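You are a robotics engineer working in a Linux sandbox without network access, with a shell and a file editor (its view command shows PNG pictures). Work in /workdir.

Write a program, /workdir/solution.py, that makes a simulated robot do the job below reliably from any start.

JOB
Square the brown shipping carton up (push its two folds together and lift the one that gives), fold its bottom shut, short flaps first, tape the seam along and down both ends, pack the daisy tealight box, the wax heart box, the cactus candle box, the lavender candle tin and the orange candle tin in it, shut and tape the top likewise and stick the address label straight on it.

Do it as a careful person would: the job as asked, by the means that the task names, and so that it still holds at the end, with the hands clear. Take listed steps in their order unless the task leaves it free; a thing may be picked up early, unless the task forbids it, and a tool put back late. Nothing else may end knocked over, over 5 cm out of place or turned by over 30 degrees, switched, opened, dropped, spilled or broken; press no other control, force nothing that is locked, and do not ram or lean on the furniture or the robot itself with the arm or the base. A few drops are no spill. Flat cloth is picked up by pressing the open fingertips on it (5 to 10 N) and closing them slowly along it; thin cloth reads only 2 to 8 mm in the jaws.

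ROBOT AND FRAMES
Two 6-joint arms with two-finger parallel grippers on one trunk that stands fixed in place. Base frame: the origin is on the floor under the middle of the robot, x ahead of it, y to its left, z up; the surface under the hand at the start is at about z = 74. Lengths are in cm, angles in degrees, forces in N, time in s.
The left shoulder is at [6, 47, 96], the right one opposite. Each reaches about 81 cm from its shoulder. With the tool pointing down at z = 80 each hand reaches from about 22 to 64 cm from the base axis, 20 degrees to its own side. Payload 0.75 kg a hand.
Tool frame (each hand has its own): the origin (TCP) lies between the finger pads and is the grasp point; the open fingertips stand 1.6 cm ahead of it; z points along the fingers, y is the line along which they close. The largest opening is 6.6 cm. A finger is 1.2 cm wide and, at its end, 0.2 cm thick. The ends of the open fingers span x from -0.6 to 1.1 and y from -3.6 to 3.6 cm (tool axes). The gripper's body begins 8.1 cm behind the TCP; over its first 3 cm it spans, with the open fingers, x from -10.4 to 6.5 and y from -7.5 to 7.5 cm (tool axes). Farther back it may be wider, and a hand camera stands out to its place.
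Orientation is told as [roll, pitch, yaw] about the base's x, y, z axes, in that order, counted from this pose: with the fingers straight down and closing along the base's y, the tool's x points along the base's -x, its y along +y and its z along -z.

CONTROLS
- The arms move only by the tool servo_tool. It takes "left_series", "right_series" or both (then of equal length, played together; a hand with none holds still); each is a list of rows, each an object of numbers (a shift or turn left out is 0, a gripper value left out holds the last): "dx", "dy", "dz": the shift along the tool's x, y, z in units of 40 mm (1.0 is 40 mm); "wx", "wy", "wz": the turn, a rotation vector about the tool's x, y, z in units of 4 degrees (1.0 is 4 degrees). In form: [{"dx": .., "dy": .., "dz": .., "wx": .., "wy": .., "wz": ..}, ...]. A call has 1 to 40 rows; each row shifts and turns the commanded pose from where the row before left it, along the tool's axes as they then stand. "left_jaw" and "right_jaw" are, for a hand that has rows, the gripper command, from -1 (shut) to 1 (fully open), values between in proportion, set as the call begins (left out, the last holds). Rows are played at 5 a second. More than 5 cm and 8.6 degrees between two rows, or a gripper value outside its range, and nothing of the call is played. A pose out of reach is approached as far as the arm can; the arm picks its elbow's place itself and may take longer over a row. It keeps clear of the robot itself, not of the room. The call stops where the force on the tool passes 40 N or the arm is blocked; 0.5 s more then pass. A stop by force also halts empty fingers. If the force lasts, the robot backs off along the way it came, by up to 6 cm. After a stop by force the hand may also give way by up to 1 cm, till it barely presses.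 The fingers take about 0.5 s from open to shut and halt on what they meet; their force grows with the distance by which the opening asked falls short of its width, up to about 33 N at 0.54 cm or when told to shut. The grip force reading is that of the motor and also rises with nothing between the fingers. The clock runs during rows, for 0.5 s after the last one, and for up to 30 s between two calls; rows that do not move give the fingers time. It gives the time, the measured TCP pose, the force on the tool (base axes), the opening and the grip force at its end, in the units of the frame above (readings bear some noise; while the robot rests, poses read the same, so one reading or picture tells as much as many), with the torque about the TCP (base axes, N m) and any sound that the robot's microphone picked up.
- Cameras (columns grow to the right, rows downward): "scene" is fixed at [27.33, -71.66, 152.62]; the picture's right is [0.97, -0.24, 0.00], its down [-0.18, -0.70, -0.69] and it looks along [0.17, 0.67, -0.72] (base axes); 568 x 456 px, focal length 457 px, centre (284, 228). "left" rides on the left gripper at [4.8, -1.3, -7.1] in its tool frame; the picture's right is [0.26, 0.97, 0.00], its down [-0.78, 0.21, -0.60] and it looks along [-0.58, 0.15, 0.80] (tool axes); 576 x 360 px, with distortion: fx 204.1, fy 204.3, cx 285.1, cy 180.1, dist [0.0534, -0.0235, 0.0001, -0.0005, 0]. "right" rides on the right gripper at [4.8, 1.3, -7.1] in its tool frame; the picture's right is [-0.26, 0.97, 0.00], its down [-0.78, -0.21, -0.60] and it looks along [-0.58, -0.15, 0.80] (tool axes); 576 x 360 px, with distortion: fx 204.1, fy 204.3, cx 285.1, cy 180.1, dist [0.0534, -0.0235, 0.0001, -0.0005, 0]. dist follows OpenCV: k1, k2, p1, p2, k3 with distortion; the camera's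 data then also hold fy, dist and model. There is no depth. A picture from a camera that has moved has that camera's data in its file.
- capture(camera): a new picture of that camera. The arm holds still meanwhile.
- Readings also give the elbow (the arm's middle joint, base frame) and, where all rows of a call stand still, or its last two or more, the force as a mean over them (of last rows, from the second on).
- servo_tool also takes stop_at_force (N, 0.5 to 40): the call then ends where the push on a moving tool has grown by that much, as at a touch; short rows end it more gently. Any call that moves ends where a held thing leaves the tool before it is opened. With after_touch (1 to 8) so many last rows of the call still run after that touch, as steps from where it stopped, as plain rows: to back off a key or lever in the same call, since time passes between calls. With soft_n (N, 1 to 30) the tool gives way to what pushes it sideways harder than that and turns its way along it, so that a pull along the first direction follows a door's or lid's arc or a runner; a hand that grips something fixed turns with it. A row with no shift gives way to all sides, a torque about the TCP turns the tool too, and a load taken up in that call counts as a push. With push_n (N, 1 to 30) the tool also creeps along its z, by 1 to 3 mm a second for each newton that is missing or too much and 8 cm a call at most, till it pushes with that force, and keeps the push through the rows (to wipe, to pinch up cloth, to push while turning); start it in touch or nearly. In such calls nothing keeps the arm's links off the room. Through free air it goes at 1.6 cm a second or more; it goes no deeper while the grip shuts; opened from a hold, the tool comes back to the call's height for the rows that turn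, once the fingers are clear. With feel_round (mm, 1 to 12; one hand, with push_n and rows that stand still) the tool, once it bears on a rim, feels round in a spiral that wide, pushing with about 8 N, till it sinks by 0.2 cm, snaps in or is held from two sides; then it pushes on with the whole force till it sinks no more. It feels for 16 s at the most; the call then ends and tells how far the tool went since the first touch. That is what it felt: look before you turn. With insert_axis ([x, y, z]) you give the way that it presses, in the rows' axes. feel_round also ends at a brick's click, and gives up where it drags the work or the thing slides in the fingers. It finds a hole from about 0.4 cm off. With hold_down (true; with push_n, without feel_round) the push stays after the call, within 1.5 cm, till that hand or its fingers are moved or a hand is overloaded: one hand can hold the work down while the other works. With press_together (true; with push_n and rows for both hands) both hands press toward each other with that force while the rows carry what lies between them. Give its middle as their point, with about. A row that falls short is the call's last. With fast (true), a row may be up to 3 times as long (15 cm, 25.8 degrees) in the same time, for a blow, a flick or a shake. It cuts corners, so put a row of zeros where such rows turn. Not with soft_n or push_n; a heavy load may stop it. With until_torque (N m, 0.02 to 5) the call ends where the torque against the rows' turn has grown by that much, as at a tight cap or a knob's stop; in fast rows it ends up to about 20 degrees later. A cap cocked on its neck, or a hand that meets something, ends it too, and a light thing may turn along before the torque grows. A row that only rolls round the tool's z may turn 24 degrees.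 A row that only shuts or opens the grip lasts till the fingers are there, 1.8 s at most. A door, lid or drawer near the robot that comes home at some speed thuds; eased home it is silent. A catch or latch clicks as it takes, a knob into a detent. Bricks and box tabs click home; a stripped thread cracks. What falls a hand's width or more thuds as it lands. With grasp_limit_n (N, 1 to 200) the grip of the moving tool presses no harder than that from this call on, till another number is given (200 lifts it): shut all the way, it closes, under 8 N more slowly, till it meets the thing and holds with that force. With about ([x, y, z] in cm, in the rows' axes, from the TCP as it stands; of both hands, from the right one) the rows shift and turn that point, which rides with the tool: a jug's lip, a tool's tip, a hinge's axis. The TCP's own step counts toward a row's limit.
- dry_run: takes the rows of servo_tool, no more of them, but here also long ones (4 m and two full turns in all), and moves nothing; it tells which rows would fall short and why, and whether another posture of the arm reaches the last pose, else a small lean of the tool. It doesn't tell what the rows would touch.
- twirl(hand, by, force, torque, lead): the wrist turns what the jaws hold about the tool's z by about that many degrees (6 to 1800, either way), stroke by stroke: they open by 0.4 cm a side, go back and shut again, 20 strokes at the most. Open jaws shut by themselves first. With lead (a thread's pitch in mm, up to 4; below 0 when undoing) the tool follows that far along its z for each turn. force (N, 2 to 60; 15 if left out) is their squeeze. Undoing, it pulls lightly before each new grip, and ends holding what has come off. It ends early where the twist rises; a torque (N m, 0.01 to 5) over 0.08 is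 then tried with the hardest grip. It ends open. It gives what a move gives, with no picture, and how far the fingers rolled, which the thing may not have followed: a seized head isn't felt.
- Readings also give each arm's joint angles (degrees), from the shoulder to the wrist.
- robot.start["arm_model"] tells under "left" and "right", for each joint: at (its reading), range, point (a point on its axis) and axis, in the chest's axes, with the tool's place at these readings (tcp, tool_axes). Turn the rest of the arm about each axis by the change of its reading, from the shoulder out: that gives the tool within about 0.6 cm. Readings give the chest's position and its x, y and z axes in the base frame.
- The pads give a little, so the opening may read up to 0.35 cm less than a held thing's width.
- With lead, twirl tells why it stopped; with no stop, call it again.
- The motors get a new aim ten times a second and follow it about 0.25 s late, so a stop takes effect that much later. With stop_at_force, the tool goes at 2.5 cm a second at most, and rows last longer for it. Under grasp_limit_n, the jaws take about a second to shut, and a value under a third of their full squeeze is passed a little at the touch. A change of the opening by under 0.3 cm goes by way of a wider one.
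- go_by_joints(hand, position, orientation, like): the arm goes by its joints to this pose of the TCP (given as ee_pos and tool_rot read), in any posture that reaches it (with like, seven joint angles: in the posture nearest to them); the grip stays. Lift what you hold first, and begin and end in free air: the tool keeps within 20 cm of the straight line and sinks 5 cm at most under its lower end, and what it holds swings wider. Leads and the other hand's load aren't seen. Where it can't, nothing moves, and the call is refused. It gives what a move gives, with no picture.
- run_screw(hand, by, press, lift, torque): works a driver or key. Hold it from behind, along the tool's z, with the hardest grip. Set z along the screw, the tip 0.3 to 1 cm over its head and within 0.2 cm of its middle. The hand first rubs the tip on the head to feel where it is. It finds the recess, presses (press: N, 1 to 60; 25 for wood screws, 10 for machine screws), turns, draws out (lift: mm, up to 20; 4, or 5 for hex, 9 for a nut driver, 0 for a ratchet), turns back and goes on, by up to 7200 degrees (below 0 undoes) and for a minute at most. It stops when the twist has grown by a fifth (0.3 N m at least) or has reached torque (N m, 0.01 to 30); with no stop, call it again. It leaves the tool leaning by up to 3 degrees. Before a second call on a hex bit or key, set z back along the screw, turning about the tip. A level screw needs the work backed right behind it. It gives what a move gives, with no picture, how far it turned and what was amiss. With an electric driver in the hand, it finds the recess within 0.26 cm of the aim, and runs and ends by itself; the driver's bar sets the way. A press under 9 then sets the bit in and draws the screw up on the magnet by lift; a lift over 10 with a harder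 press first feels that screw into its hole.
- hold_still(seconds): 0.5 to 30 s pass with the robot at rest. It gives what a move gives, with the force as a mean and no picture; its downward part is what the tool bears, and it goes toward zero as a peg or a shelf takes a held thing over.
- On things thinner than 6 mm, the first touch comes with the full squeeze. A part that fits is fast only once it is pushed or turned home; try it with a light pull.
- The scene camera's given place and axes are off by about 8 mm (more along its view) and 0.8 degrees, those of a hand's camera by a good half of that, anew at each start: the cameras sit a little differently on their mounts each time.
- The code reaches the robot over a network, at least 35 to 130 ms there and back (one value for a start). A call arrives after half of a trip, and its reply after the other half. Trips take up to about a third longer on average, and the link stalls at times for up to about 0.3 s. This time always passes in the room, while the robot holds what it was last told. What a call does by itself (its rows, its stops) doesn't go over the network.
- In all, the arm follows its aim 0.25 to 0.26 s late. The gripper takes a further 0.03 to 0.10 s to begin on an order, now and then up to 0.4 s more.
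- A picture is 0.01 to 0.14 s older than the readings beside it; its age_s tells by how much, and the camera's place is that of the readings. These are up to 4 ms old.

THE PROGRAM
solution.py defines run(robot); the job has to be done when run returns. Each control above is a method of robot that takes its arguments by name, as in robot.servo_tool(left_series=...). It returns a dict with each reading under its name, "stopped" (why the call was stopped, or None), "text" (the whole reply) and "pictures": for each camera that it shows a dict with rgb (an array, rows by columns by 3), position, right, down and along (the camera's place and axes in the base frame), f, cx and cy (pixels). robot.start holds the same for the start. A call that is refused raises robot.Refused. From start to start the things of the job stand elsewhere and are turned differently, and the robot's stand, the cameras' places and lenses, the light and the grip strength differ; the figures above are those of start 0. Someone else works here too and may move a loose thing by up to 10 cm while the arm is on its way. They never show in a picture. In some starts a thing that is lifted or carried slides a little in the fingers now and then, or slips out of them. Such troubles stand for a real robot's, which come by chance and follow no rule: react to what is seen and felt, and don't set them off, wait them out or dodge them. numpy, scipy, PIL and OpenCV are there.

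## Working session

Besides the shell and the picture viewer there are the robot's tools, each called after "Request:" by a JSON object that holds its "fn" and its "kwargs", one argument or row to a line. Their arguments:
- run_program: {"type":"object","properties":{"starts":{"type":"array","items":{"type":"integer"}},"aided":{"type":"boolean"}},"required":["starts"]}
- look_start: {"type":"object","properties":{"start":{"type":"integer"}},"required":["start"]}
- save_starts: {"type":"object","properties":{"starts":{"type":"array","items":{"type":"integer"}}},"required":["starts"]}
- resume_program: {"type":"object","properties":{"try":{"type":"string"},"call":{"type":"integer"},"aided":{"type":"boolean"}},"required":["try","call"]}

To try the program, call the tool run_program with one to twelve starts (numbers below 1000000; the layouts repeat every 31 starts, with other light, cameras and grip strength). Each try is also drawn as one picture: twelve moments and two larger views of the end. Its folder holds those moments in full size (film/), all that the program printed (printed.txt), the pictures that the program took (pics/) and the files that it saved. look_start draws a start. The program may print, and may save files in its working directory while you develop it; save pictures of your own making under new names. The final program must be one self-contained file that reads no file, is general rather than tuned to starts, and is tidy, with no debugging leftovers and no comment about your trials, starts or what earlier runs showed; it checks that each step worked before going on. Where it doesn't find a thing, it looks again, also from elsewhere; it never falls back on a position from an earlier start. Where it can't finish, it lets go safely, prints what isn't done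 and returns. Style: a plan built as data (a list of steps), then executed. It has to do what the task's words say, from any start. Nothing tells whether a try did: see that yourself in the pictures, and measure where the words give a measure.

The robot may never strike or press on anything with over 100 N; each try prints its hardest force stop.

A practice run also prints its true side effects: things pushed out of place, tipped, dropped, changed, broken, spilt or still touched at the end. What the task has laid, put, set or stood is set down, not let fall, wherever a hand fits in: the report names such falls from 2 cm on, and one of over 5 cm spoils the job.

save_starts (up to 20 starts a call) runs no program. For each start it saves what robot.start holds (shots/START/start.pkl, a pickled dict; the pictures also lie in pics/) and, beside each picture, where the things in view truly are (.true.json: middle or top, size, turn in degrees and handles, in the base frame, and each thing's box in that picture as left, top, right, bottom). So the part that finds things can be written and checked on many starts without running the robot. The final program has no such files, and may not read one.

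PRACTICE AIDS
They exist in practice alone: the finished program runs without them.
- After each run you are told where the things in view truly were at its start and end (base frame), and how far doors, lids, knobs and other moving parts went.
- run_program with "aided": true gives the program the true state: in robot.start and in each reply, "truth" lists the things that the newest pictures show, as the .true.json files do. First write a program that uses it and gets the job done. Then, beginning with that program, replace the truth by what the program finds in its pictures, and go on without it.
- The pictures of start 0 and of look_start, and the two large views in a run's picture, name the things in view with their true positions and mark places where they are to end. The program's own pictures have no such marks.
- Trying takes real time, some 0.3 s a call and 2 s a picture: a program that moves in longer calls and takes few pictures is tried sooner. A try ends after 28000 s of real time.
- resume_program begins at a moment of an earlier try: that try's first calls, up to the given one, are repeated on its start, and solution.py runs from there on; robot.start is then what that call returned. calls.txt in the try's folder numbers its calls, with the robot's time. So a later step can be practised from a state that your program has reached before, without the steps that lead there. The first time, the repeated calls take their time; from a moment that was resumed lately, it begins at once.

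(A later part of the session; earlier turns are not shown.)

```bash
cd /workdir && wc -l src/*.py && ls runs | tail -12
```

```text
   152 src/a_geometry.py
   129 src/b_arm.py
   272 src/c_motion.py
   189 src/d_things.py
   260 src/e_vision.py
   198 src/f_job.py
   428 src/g_carton.py
   259 src/h_tape.py
   326 src/i_goods.py
   147 src/j_plan.py
  2360 total
081_start42
081_start51
081_start52
081_start53
082_start54
082_start55
082_start56
082_start57
082_start58
082_start59
082_start60
082_start61
```

```bash
cd /workdir && cat src/g_carton.py
```

```text
# ---------------------------------------------------------------------------------------------------------------------
# Handling the carton
# ---------------------------------------------------------------------------------------------------------------------

WORKING_PLACE, PACKING_PLACE = (-17, 129), (-21, 105)  # y and yaw
OVERFOLD = 131


class Squaring:
    """How the hands open the lying carton.

    A flat carton only buckles open if the fold that stays down is stopped at its very bottom. So the shut left hand
    stands on the table a little way off that fold, and the open right hand pushes the carton up to it by the other.
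    """

    def __init__(self, job, carton, clutter):
        self.left, self.right, self.carton = job.left, job.right, carton
        corner = carton.pose(HALF_WIDTH * sin(carton.skew) - HALF_LENGTH + 1, 0, 0)
        self.ground = level(*corner[:2], TABLE, carton.pose.yaw)
        self.along, self.first = self.ground.R[:, 0], 90 - carton.skew
        self.keys, self.attitudes, self.ease = (min(self.first, 89), 90, 110, OVERFOLD), {}, AMPLE
        slanted = [axes_along(-sin(lean) * self.along - cos(lean) * Z, side * self.along)
                   for lean in range(36, 46, 3) for side in SIDES]
        upright = astride(self.ground.R[:, 1], Z, (0,))
        for arm, options, opening in ((job.left, np.array(slanted), SHUT), (job.right, upright, WIDE)):
            stages = [Stage(self.place(arm, folds[arm], options), options, clutter + shape.blocks())
                      for shape, folds in map(self.opened, self.keys)]
            self.attitudes[arm], ease = choose_attitudes(arm, stages, opening)
            self.ease = min(self.ease, ease + 0.9 * (arm is job.left))
        for poses in (self.hands(self.first, -2), self.hands(OVERFOLD, 1.6)):
            self.ease = min(self.ease, *(arm.comfort(*arm.solve(pose.p, pose.R)) for arm, pose in poses.items()))
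        landing = self.hands(self.first, -2)[job.right]
        hull = job.right.hull(job.right.solve(landing.p[None], landing.R)[0], job.right.hand_balls(WIDE))
        self.ease = min(self.ease, gap_to([block for block in clutter if block is not TABLE_TOP], *hull)[0] + 0.2)

    def opened(self, angle):
        """The carton opened to an angle, and the places at its folds where the hands bear on it."""
        base = self.ground @ Pose(R=turn(Y, -max(angle - 90, 0)))
        middle = vec(HALF_LENGTH - HALF_WIDTH * cos(angle), 0, CARD + HALF_WIDTH * sin(angle))
        folds = {self.left: base(2 * HALF_LENGTH, 0, 0),
                 self.right: base(2 * HALF_WIDTH * vec(-cos(angle), 0, sin(angle))) - 0.5 * Z}
        return self.carton.at(base @ Pose(middle, turn(X, -90)), skew=90 - angle), folds

    def place(self, arm, fold, axes):
        return np.where(Z, touching(fold, Z, axes), touching(fold, -arm.sign * self.along, axes))

    def hands(self, angle, squeeze, lift=0.0, slack=0.0):
        """The tools' poses: the right one squeezing toward the left one, and that one standing off by some slack."""
        folds = self.opened(angle)[1]
        folds[self.right] += squeeze * unit(folds[self.left] - folds[self.right])
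        folds[self.left] += slack * self.along
        axes = {arm: attitude_at(angle, self.keys, self.attitudes[arm]) for arm in folds}
        return {arm: Pose(self.place(arm, folds[arm] + lift * Z, axes[arm]), axes[arm]) for arm in folds}

    def pressing(self, angle, force, weight, squeeze=0.0):
        """The left hand bears on the table with some weight; its arm is braced only where it is soft, at its waist."""
        poses = self.hands(angle, squeeze)
        sideways = unit(np.cross(Z, poses[self.left].p - self.left.shoulder))
        return {self.left: Press(poses[self.left], -force * (self.along @ sideways) * sideways - weight * Z),
                self.right: Press(poses[self.right], force * self.along)}

    def buckle(self, body, weight):
        """Push the folds of the flat carton together and lift the right one; tells whether the carton has opened."""
        first = self.first
        body.together(self.hands(first, -2, 0.3), self.pressing(first, 0, weight, -2), speed=3.5)
        body.together(*(self.pressing(angle, 13, weight) for angle in (first, first + 10)), speed=2, dwell=2.4)
        body.together(*(self.pressing(angle, 9, weight) for angle in (first + 18, 28, 36)), speed=2)
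        log('   popped', weight, *(body.lag(a).round(1) for a in body.arms))
        return (body.lag(self.left) - body.lag(self.right)) @ self.along < 1.2


def room_for_squaring(carton):
    """The space that the flat carton takes, and the left hand at its fold."""
    middle = level(*carton.pose.p, carton.pose.yaw)
    return [Block(middle, (22.3, 14.3, 9)), Block(middle @ Pose((21, 0, 0)), (6, 3.5, 9))]


def squaring_place(job):
    """The flat carton at the nearest place where both hands can work its folds, with few goods in the way."""
    carton, best = job.carton, (np.inf, job.carton)
    fixed = job.obstacles(carton, TABLE_TOP, *job.goods)
    moves = lattice((0, -3, -6, -9), (-6, -3, 0, 3, 6, 9, 12), (-16, -8, 0, 8, 16, 24))
    efforts = np.linalg.norm(moves * (1, 1, 0.3), axis=1) / 10 + 0.6 * moves.any(1)
    for move, effort in zip(moves[efforts.argsort()], np.sort(efforts)):
        shifted = carton.at(nudged(carton.pose, move))
        effort += 0.7 * sum(gap_to(room_for_squaring(shifted), marks_on(good.blocks()), 0) < 0 for good in job.goods)
        effort += max(job.edge + 10 - shifted.pose.p[0], 0) + 9 * move.any() * (gap_to(fixed, marks_on(shifted.blocks()), 1) < 0)
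        if effort < best[0]:
            effort += 4 * max(0.55 - Squaring(job, shifted, fixed + [TABLE_TOP]).ease, 0)
            best = min(best, (effort, shifted), key=lambda option: option[0])
    log('   squaring place', round(best[0], 1), (best[1].pose.p - carton.pose.p)[:2], round(best[1].pose.yaw - carton.pose.yaw))
    return best[1]


def slide_flat_carton(job):
    """If the flat carton lies awkwardly, draw it over the table with the fingertips of both hands."""
    body = job.body
    for _ in range(3):
        job.survey_carton()
        if not job.carton.flat:
            return
        way = [level(*carton.pose.p[:2], TABLE + 1, carton.pose.yaw) for carton in (job.carton, squaring_place(job))]
        if np.allclose(way[0](X), way[1](X)):
            return
        paths = {}
        for arm, along in ((job.left, 16), (job.right, -7)):
            options = ATTITUDES[ATTITUDES[:, 2, 2] < -0.4]
            slant = options[:, 2, 2] + 4 * options[:, 2, 0] ** 2
            spots = [pose(along, 0, 0) for pose in way]
            stages = [Stage(touching(spot, Z, options), options, job.obstacles(), slant) for spot in spots]
            (first, last), e = choose_attitudes(arm, stages, SHUT)
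            log('   slide', round(e, 1))
            body.travel(arm, touch(spots[0] + 3 * Z, Z, first).pose, job.obstacles(), SHUT)
            drawn = touch(spots[1], Z, last, 7)
            paths[arm] = [touch(spots[0], Z, first), touch(spots[0], Z, first, 7),
                          Press(drawn.pose, drawn.force + 3 * unit(spots[1] - spots[0] + 1e-6)), drawn.pose,
                          drawn.pose.shifted(4 * Z)]
        job.confirm_carton()
        body.stroke(paths, speed=3)
        job.carton = job.carton.at(way[1] @ way[0].inverse() @ job.carton.pose)
        dbg(job, 'slid')
    job.survey_carton()


def square_up(job):
    """Push the two folds together and lift the right one; then fold on past square, so that the creases take a set."""
    if job.carton.standing or abs(job.carton.skew) < 15:
        return
    body, work = job.body, Squaring(job, job.carton, job.obstacles(job.carton))
    first, hands = work.first, work.hands
    log('   ease', round(work.ease, 2))
    for arm, opening in ((job.left, 0), (job.right, WIDE)):
        body.travel(arm, hands(first, -2, 5)[arm], job.obstacles(), opening)
    job.confirm_carton()
    if job.carton.flat:
        job.carton = work.opened(36)[0]
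        if not any(work.buckle(body, weight) for weight in (6, 8, 10)):
            raise Trouble("the carton has stayed flat")
        first = 40
    else:
        body.together(hands(first, -2, 0.3), work.pressing(first, 0, 4, -2), speed=3.5)
    body.together(*(hands(angle, 1.6) for angle in np.linspace(first, OVERFOLD, 22)), dwell=8)
    dbg(job, 'over')
    body.together(*(hands(angle, 1) for angle in np.linspace(OVERFOLD, 90, 10)), hands(84, -1, 0.5, 1), hands(84, -2, 5, 2))
    job.carton = work.opened(84)[0]
    job.survey_carton()
    if abs(job.carton.skew) > 22:
        raise Trouble("the carton has not stayed open")


def place_for(job, y, yaw):
    """A pose for the carton within reach of both hands, far enough from the table's edge."""
    farther = max(job.edge - 31, 0)
    return level(40 + farther, y, TABLE, yaw - 0.7 * farther)


def way_of(carton, goal, roll, hold, clutter):
    """The carton, squared, at the key moments of being lifted, rolled about its x, carried and set down at a goal."""
    start = replace(carton, skew=0.0).resting()
    swing = wrap(goal.yaw - start.pose.yaw)
    end = start.at(Pose(goal.p, turn(Z, swing) @ start.pose.R @ turn(X, roll))).resting()
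    aloft = []
    for share in np.linspace(0, 1, 3 + abs(roll) // 18):
        advance = min(share * (1 + abs(roll) // 180), 1)
        spot = start.pose(hold) + advance * (end.pose(hold) - start.pose(hold))
        axes = turn(Z, swing * advance) @ start.pose.R @ turn(X, roll * share)
        for gap in (2.5, 4.5, 6.5, 9) if roll else (0.3,):
            key = start.at(Pose(spot - axes @ hold, axes)).resting(gap)
            if gap_to(clutter, marks_on(key.blocks()), 0) > 1:
                break
        aloft.append(key)
    heights = vec(*(key.pose(hold)[2] for key in aloft))
    arch = np.minimum(np.maximum.accumulate(heights), np.maximum.accumulate(heights[::-1])[::-1])
    return [carton, *(key.at(key.pose.shifted(rise * Z)) for key, rise in zip(aloft, arch - heights)), end]


class WallHold:
    """How a hand bears on its end wall while the carton is carried. Fingers that lean far over would slip."""

    def __init__(self, arm, way, hold, clutter, opening, options):
        self.arm, self.hold, self.opening = arm, hold, opening
        keys = (way[0], *way, way[-1])
        self.poses = [key.pose for key in keys]
        self.standoff, stages = 1.8 + 3 * abs(sin(way[0].skew)), []
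        for index, key in enumerate(keys):
            point, normal = self.spot(index)
            attitudes = options(key.pose.R)
            lean = np.degrees(np.arccos(np.minimum(-attitudes[..., 2] @ normal, 1)))
            stages.append(Stage(touching(point, normal, attitudes), attitudes, clutter + replace(key, skew=0.0).blocks(),
                                (np.maximum(lean - 20, 0) / 10) ** 2))
        self.attitudes, ease = choose_attitudes(arm, stages, opening)
        squareness = min(arm.sign * axes[:, 2] @ pose.R[:, 0] for axes, pose in zip(self.attitudes, self.poses))
        self.merit = min(ease, 1.1) + 5 * squareness
        self.e = round(float(ease), 1), round(float(np.degrees(np.arccos(squareness))))

    def spot(self, index):
        """Where the fingertips are at a moment of the way, and the wall's normal. They begin and end clear of it."""
        pose, gap = self.poses[index], self.standoff * (index in (0, len(self.poses) - 1))
        return pose(self.hold - self.arm.sign * (END + gap) * X), -self.arm.sign * pose.R[:, 0]

    def waypoint(self, index, force=0.0):
        return touch(*self.spot(index), self.attitudes[index], force)


def carry(job, goal, rolls=(0,), hold=vec(0, 0, 1.5), force=7.0):
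    """Carry the carton between the hands to a goal, rolling it on the way by the handiest of the given angles.

    The open right hand steers one end wall with both fingertips; the shut left one is the pivot at the other.
    """
    body, left, right, clutter = job.body, job.left, job.right, job.obstacles(job.carton)
    options = []
    for way in (way_of(job.carton, goal, roll, hold, clutter) for roll in rolls):
        for line in turn(X, (0, -20, 20, 180, 160, 200))[..., 1]:
            leaning = turn(line, np.arange(-40, 41, 5)) @ axes_along(X, line)
            options.append((way, WallHold(right, way, hold, clutter, WIDE, lambda axes: axes @ leaning)))
    way, steering = max(options, key=lambda option: option[1].merit)
    pivot = WallHold(left, way, hold, clutter, SHUT, lambda axes: ATTITUDES[ATTITUDES[..., 2] @ axes[:, 0] < -cos(42)])
    log('   carry', goal.p[:2], [o[1].e for o in options], steering.e, pivot.e)

    def hands(index, push=0.0):
        return {grip.arm: grip.waypoint(index, push) for grip in (steering, pivot)}

    def spread():
        return (body.lag(left) - body.lag(right)) @ unit(left.pose.p - right.pose.p)

    for grip in (steering, pivot):
        body.travel(grip.arm, grip.waypoint(0).pose, job.obstacles(), grip.opening)
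    job.confirm_carton()
    body.together(hands(1), hands(1, force), speed=2.5)
    dbg(job, 'held')
    holding = spread()
    for part in np.array_split(np.arange(2, len(way) + 1), len(way) // 4):
        body.together(*(hands(index, force) for index in part), speed=7)
        log('   spread', round(spread() - holding, 2)) if abs(spread() - holding) > 0.4 else None
        if spread() < holding - 0.9:
            raise Trouble("the carton has slipped from between the hands")
    job.carton = way[-1]
    dbg(job, 'down')
    body.together(hands(len(way)), hands(len(way) + 1), speed=2.5)


def bring_to(job, place):
    """See that the carton stands square at its place, and push it there if it does not."""
    goal = place_for(job, *place)
    for attempt in range(4):
        job.survey_carton()
        if not job.carton.standing:
            raise Trouble("the carton has fallen on its side")
        if (np.linalg.norm((job.carton.pose.p - goal.p)[:2]) < 1.3 and abs(job.carton.pose.yaw - goal.yaw) < 3
                and abs(job.carton.skew) < 7 + 4 * attempt):
            return
        carry(job, goal, force=7.0 if job.goods[0] in job.wanted else 10.0)
    raise Trouble("the carton does not stay in its place")


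def stand_bottom_up(job):
    if not job.carton.standing:
        carry(job, place_for(job, *WORKING_PLACE), (90,), vec(0, 0, 0))
    bring_to(job, WORKING_PLACE)


def see_which_way_up(job):
    """With its bottom shut, the carton has much the same outline on any side; the tape's ends tell how it lies."""
    for swerve in (0, 40, 40):
        views = job.survey_carton(swerve, outward=1.2)
        shapes = [fit_carton(views, job.carton.rolled(angle), 0)[1] for angle in (0, 90, 180, 270)]
        shown = [max(taped(views, shape.pose, *line).mean() for line in TAPE_ENDS) for shape in shapes]
        log('   way up', shown)
        if np.diff(sorted(shown))[-1] >= 0.5:
            job.carton = shapes[np.argmax(shown)]
            return
    raise Trouble("the ends of the bottom's tape are not to be seen")


def turn_upright(job):
    for _ in range(5):
        if job.carton.lower == CLOSED:
            return bring_to(job, WORKING_PLACE)
        see_which_way_up(job)
        pose = job.carton.pose
        if roll := 90 * round(atan2(pose.R[2, 1], -pose.R[2, 2]) / 90):
            carry(job, place_for(job, *PACKING_PLACE), (roll,) if roll % 180 else (-180, 180), vec(0, 0, -1.5), 9.0)
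        else:
            job.carton = Carton(pose @ Pose(R=turn(X, 180)), 0.0, STRAIGHT, CLOSED)
    raise Trouble("the carton does not turn with the hands")


class FlapPair:
    """Two opposite flaps, pushed by both hands at once so that the light carton stays where it is."""

    def __init__(self, job, hands, course, along=0.0, standoff=2.2, in_halves=False):
        """hands: for each arm, (flap, opening). course: the flaps' angles with the distances from the crease."""
        self.job, self.hands, self.along = job, hands, along
        self.angles, self.radii = np.array(course, float).T
        self.way = np.sign(self.angles[-1] - self.angles[0])
        self.keys = np.linspace(self.angles[0], self.angles[-1], 6)
        self.moments = [(self.keys[0], standoff), *((key, 0) for key in self.keys)]
        self.poses, self.ease = {}, []
        for arm in (job.left, job.right) if in_halves else (job.left, job.right, job.left):
            self.poses[arm] = self.plan(arm, None if in_halves else job.body.other(arm))
        log('   flaps', np.round(self.ease, 1), *([round(np.degrees(np.arcsin(p.R[:, 2] @ job.carton.pose.R[:, 0]))) for p in P[::2]] for P in self.poses.values()))

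    def plan(self, arm, other):
        """A hand's poses, first clear of its flap and then on it.

        Until the other hand's are known, it keeps to its own half. Hands that lean opposite ways would spin the carton.
        """
        job, (flap, opening) = self.job, self.hands[arm]
        wall = job.carton.wall(flap).R
        options = ATTITUDES if opening == SHUT else astride(wall[:, 1], Z, range(-90, 91, 5))
        stages = []
        for index, (angle, gap) in enumerate(self.moments):
            point, normal = self.spot(flap, angle, gap)
            cost = 40 * np.maximum(options[..., 2] @ normal + sin(24 if self.way > 0 else 8), 0)
            rival = Block(Pose(job.carton.pose(self.along, 0, 30), wall), (0, 22, 22))
            if other in self.poses:
                theirs = self.poses[other][index]
                rival = other.obstacle(other.solve(theirs.p, theirs.R)[0], self.hands[other][1])
                cost += 4 * (self.way < 0) * ((options[..., 2] - theirs.R[:, 2]) @ wall[:, 1]) ** 2
            obstacles = [rival, *job.obstacles(job.carton), *self.carton_at(angle).blocks()]
            stages.append(Stage(touching(point, normal, options), options, obstacles, cost))
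        attitudes, ease = choose_attitudes(arm, stages, opening)
        self.ease.append(ease)
        return [touch(*self.spot(flap, *moment), axes).pose for moment, axes in zip(self.moments, attitudes)]

    def carton_at(self, angle):
        moved = [flap for flap, _ in self.hands.values()]
        carton = self.job.carton
        return replace(carton, upper=tuple(angle if i in moved else carton.upper[i] for i in range(4)))

    def spot(self, flap, angle, gap=0.0):
        """Where a hand pushes on a flap, and the normal there. A flap that hangs outward is raised by its edge."""
        frame = self.carton_at(angle).flap(flap)
        if self.way > 0 > angle:
            frame = frame @ Pose((0, 0, FLAP), turn(Y, angle)) @ Pose((0, 0, -FLAP))
        radius = np.interp(self.way * angle, self.way * self.angles, self.radii)
        point = frame(self.way * (CARD / 2 + gap), 0, radius) + self.along * self.job.carton.pose.R[:, 0]
        return point, self.way * frame.R[:, 0]

    def waypoint(self, arm, angle, force=0.0):
        axes = attitude_at(self.way * angle, self.way * self.keys, [pose.R for pose in self.poses[arm][1:]])
        return touch(*self.spot(self.hands[arm][0], angle), axes, force)

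    def reached(self, arm):
        """The angle to which a hand has pushed its flap."""
        hinge = self.carton_at(0).flap(self.hands[arm][0])
        x, _, z = hinge.local(self.job.body.tool(arm)(lattice((-0.35, 0.85), (0,), (FINGERTIP,)))).T
        return self.way * (self.way * atan2(-x, z) + atan2(CARD / 2, np.hypot(x, z))).max()

    def approach(self):
        for arm, (_, opening) in self.hands.items():
            self.job.body.travel(arm, self.poses[arm][0], self.job.obstacles(), opening)
        self.job.confirm_carton()

    def push(self, angles, force=0.0, **options):
        paths = {arm: [self.waypoint(arm, angle, force) for angle in angles] for arm in self.hands}
        self.job.body.stroke(paths, **options)


def fold_short_flaps(job, deepest):
    """Fold the short flaps well into the carton, so that they stay about level when they are let go."""
    body = job.body
    pair = FlapPair(job, {job.left: (0, WIDE), job.right: (1, WIDE)}, [(0, 7), (45, 6.5), (90, 5.5), (deepest, 3.8)])
    pair.approach()
    pair.push(np.linspace(0, deepest, 20))
    for force in (3, 6, 9):
        if short := [arm for arm in body.arms if pair.reached(arm) < deepest - 2]:
            body.stroke({arm: [pair.waypoint(arm, deepest, force)] for arm in short})
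    body.wait(7)
    reached = [pair.reached(arm) for arm in body.arms]
    dbg(job, f'short over {np.round(reached)}')
    pair.push(np.linspace(deepest, 65, 7))
    body.together({arm: arm.pose @ Pose((0, 0, -7)) for arm in body.arms})
    job.carton = replace(pair.carton_at(SET * deepest), skew=0.0)
    if min(reached) < 130:
        raise Trouble("a short flap has not gone far enough down")


def fold_long_flaps(job):
    """Fold the long flaps shut, and leave the left hand holding both down with a finger on either side of the seam."""
    bring_to(job, WORKING_PLACE)
    body, left, right, pose = job.body, job.left, job.right, job.carton.pose
    first = min(*job.carton.upper[2:], -3)
    course = [(first, 6.5), (5, 7.3), (40, 7.3), (90, 6.3)]
    pair = FlapPair(job, {left: (3, SHUT), right: (2, WIDE)}, course, along=4, in_halves=True)
    pair.approach()
    pair.push(np.linspace(first, 45, 12), force=3)
    for force in (6, 10, None):  # the flaps may have to ride up over the corners of the short ones
        angle = np.mean([pair.reached(arm) for arm in body.arms])
        dbg(job, f'long before {force}: {angle:.0f}', False)
        if angle > 33:
            break
        if force is None:
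            raise Trouble("the long flaps jam on the short ones")
        pair.push([angle + 10], force, dwell=1.6)
    pair.push(np.linspace(50, 88, 7), force=2)
    pair.push([90], force=4)
    dbg(job, 'long shut')
    job.carton = replace(job.carton, upper=CLOSED)
    if max(body.lag(arm)[2] for arm in body.arms) > 1.2:
        raise Trouble("the long flaps do not lie flat")
    options = np.concatenate([astride(pose.R @ turn(Z, slant)[:, 1], Z, range(-60, 61, 5)) for slant in (-40, -30, -20)])
    spot = pose(7.5, 0, TOP)
    ease, q = body.ease(left, touching(spot + 1.5 * Z, Z, options), options, job.obstacles(), WIDE)
    axes = options[(np.minimum(ease, 1) - np.abs(q - left.q).max(1) / 150).argmax()]
    log('   straddle', ease.max().round(1), angle_between(axes, left.pose.R).round())
    body.move(left, touch(pose(7, -2.5, TOP + 0.8), Z, axes), touch(pose(7.5, -1.4, TOP + 0.8), Z, axes), speed=3.5)
    body.set_jaws(left, WIDE)
    body.move(left, touch(spot + 0.6 * Z, Z, axes), touch(spot, Z, axes, 10), speed=2)
    body.move(right, right.pose @ Pose((0, 0, -7)))
    body.anchor(right)
    dbg(job, 'straddled')


def open_wide(job):
    """Bend the long top flaps outward, to make room for the hand."""
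    course = [(angle, 6.2) for angle in (0, -30, -60, -90)]
    pair = FlapPair(job, {job.left: (3, SHUT), job.right: (2, SHUT)}, course, along=3, standoff=1.4)
    pair.approach()
    pair.push(np.linspace(0, -90, 10), dwell=4)
    dbg(job, 'splayed')
    job.body.together({arm: arm.pose.shifted(9 * Z - 2 * arm.pose.R[:, 2]) for arm in job.body.arms})
    job.carton = pair.carton_at(-52)
    bring_to(job, PACKING_PLACE)
    if max(job.carton.upper[2:]) > -35:
        raise Trouble("the long flaps have sprung back up")
```

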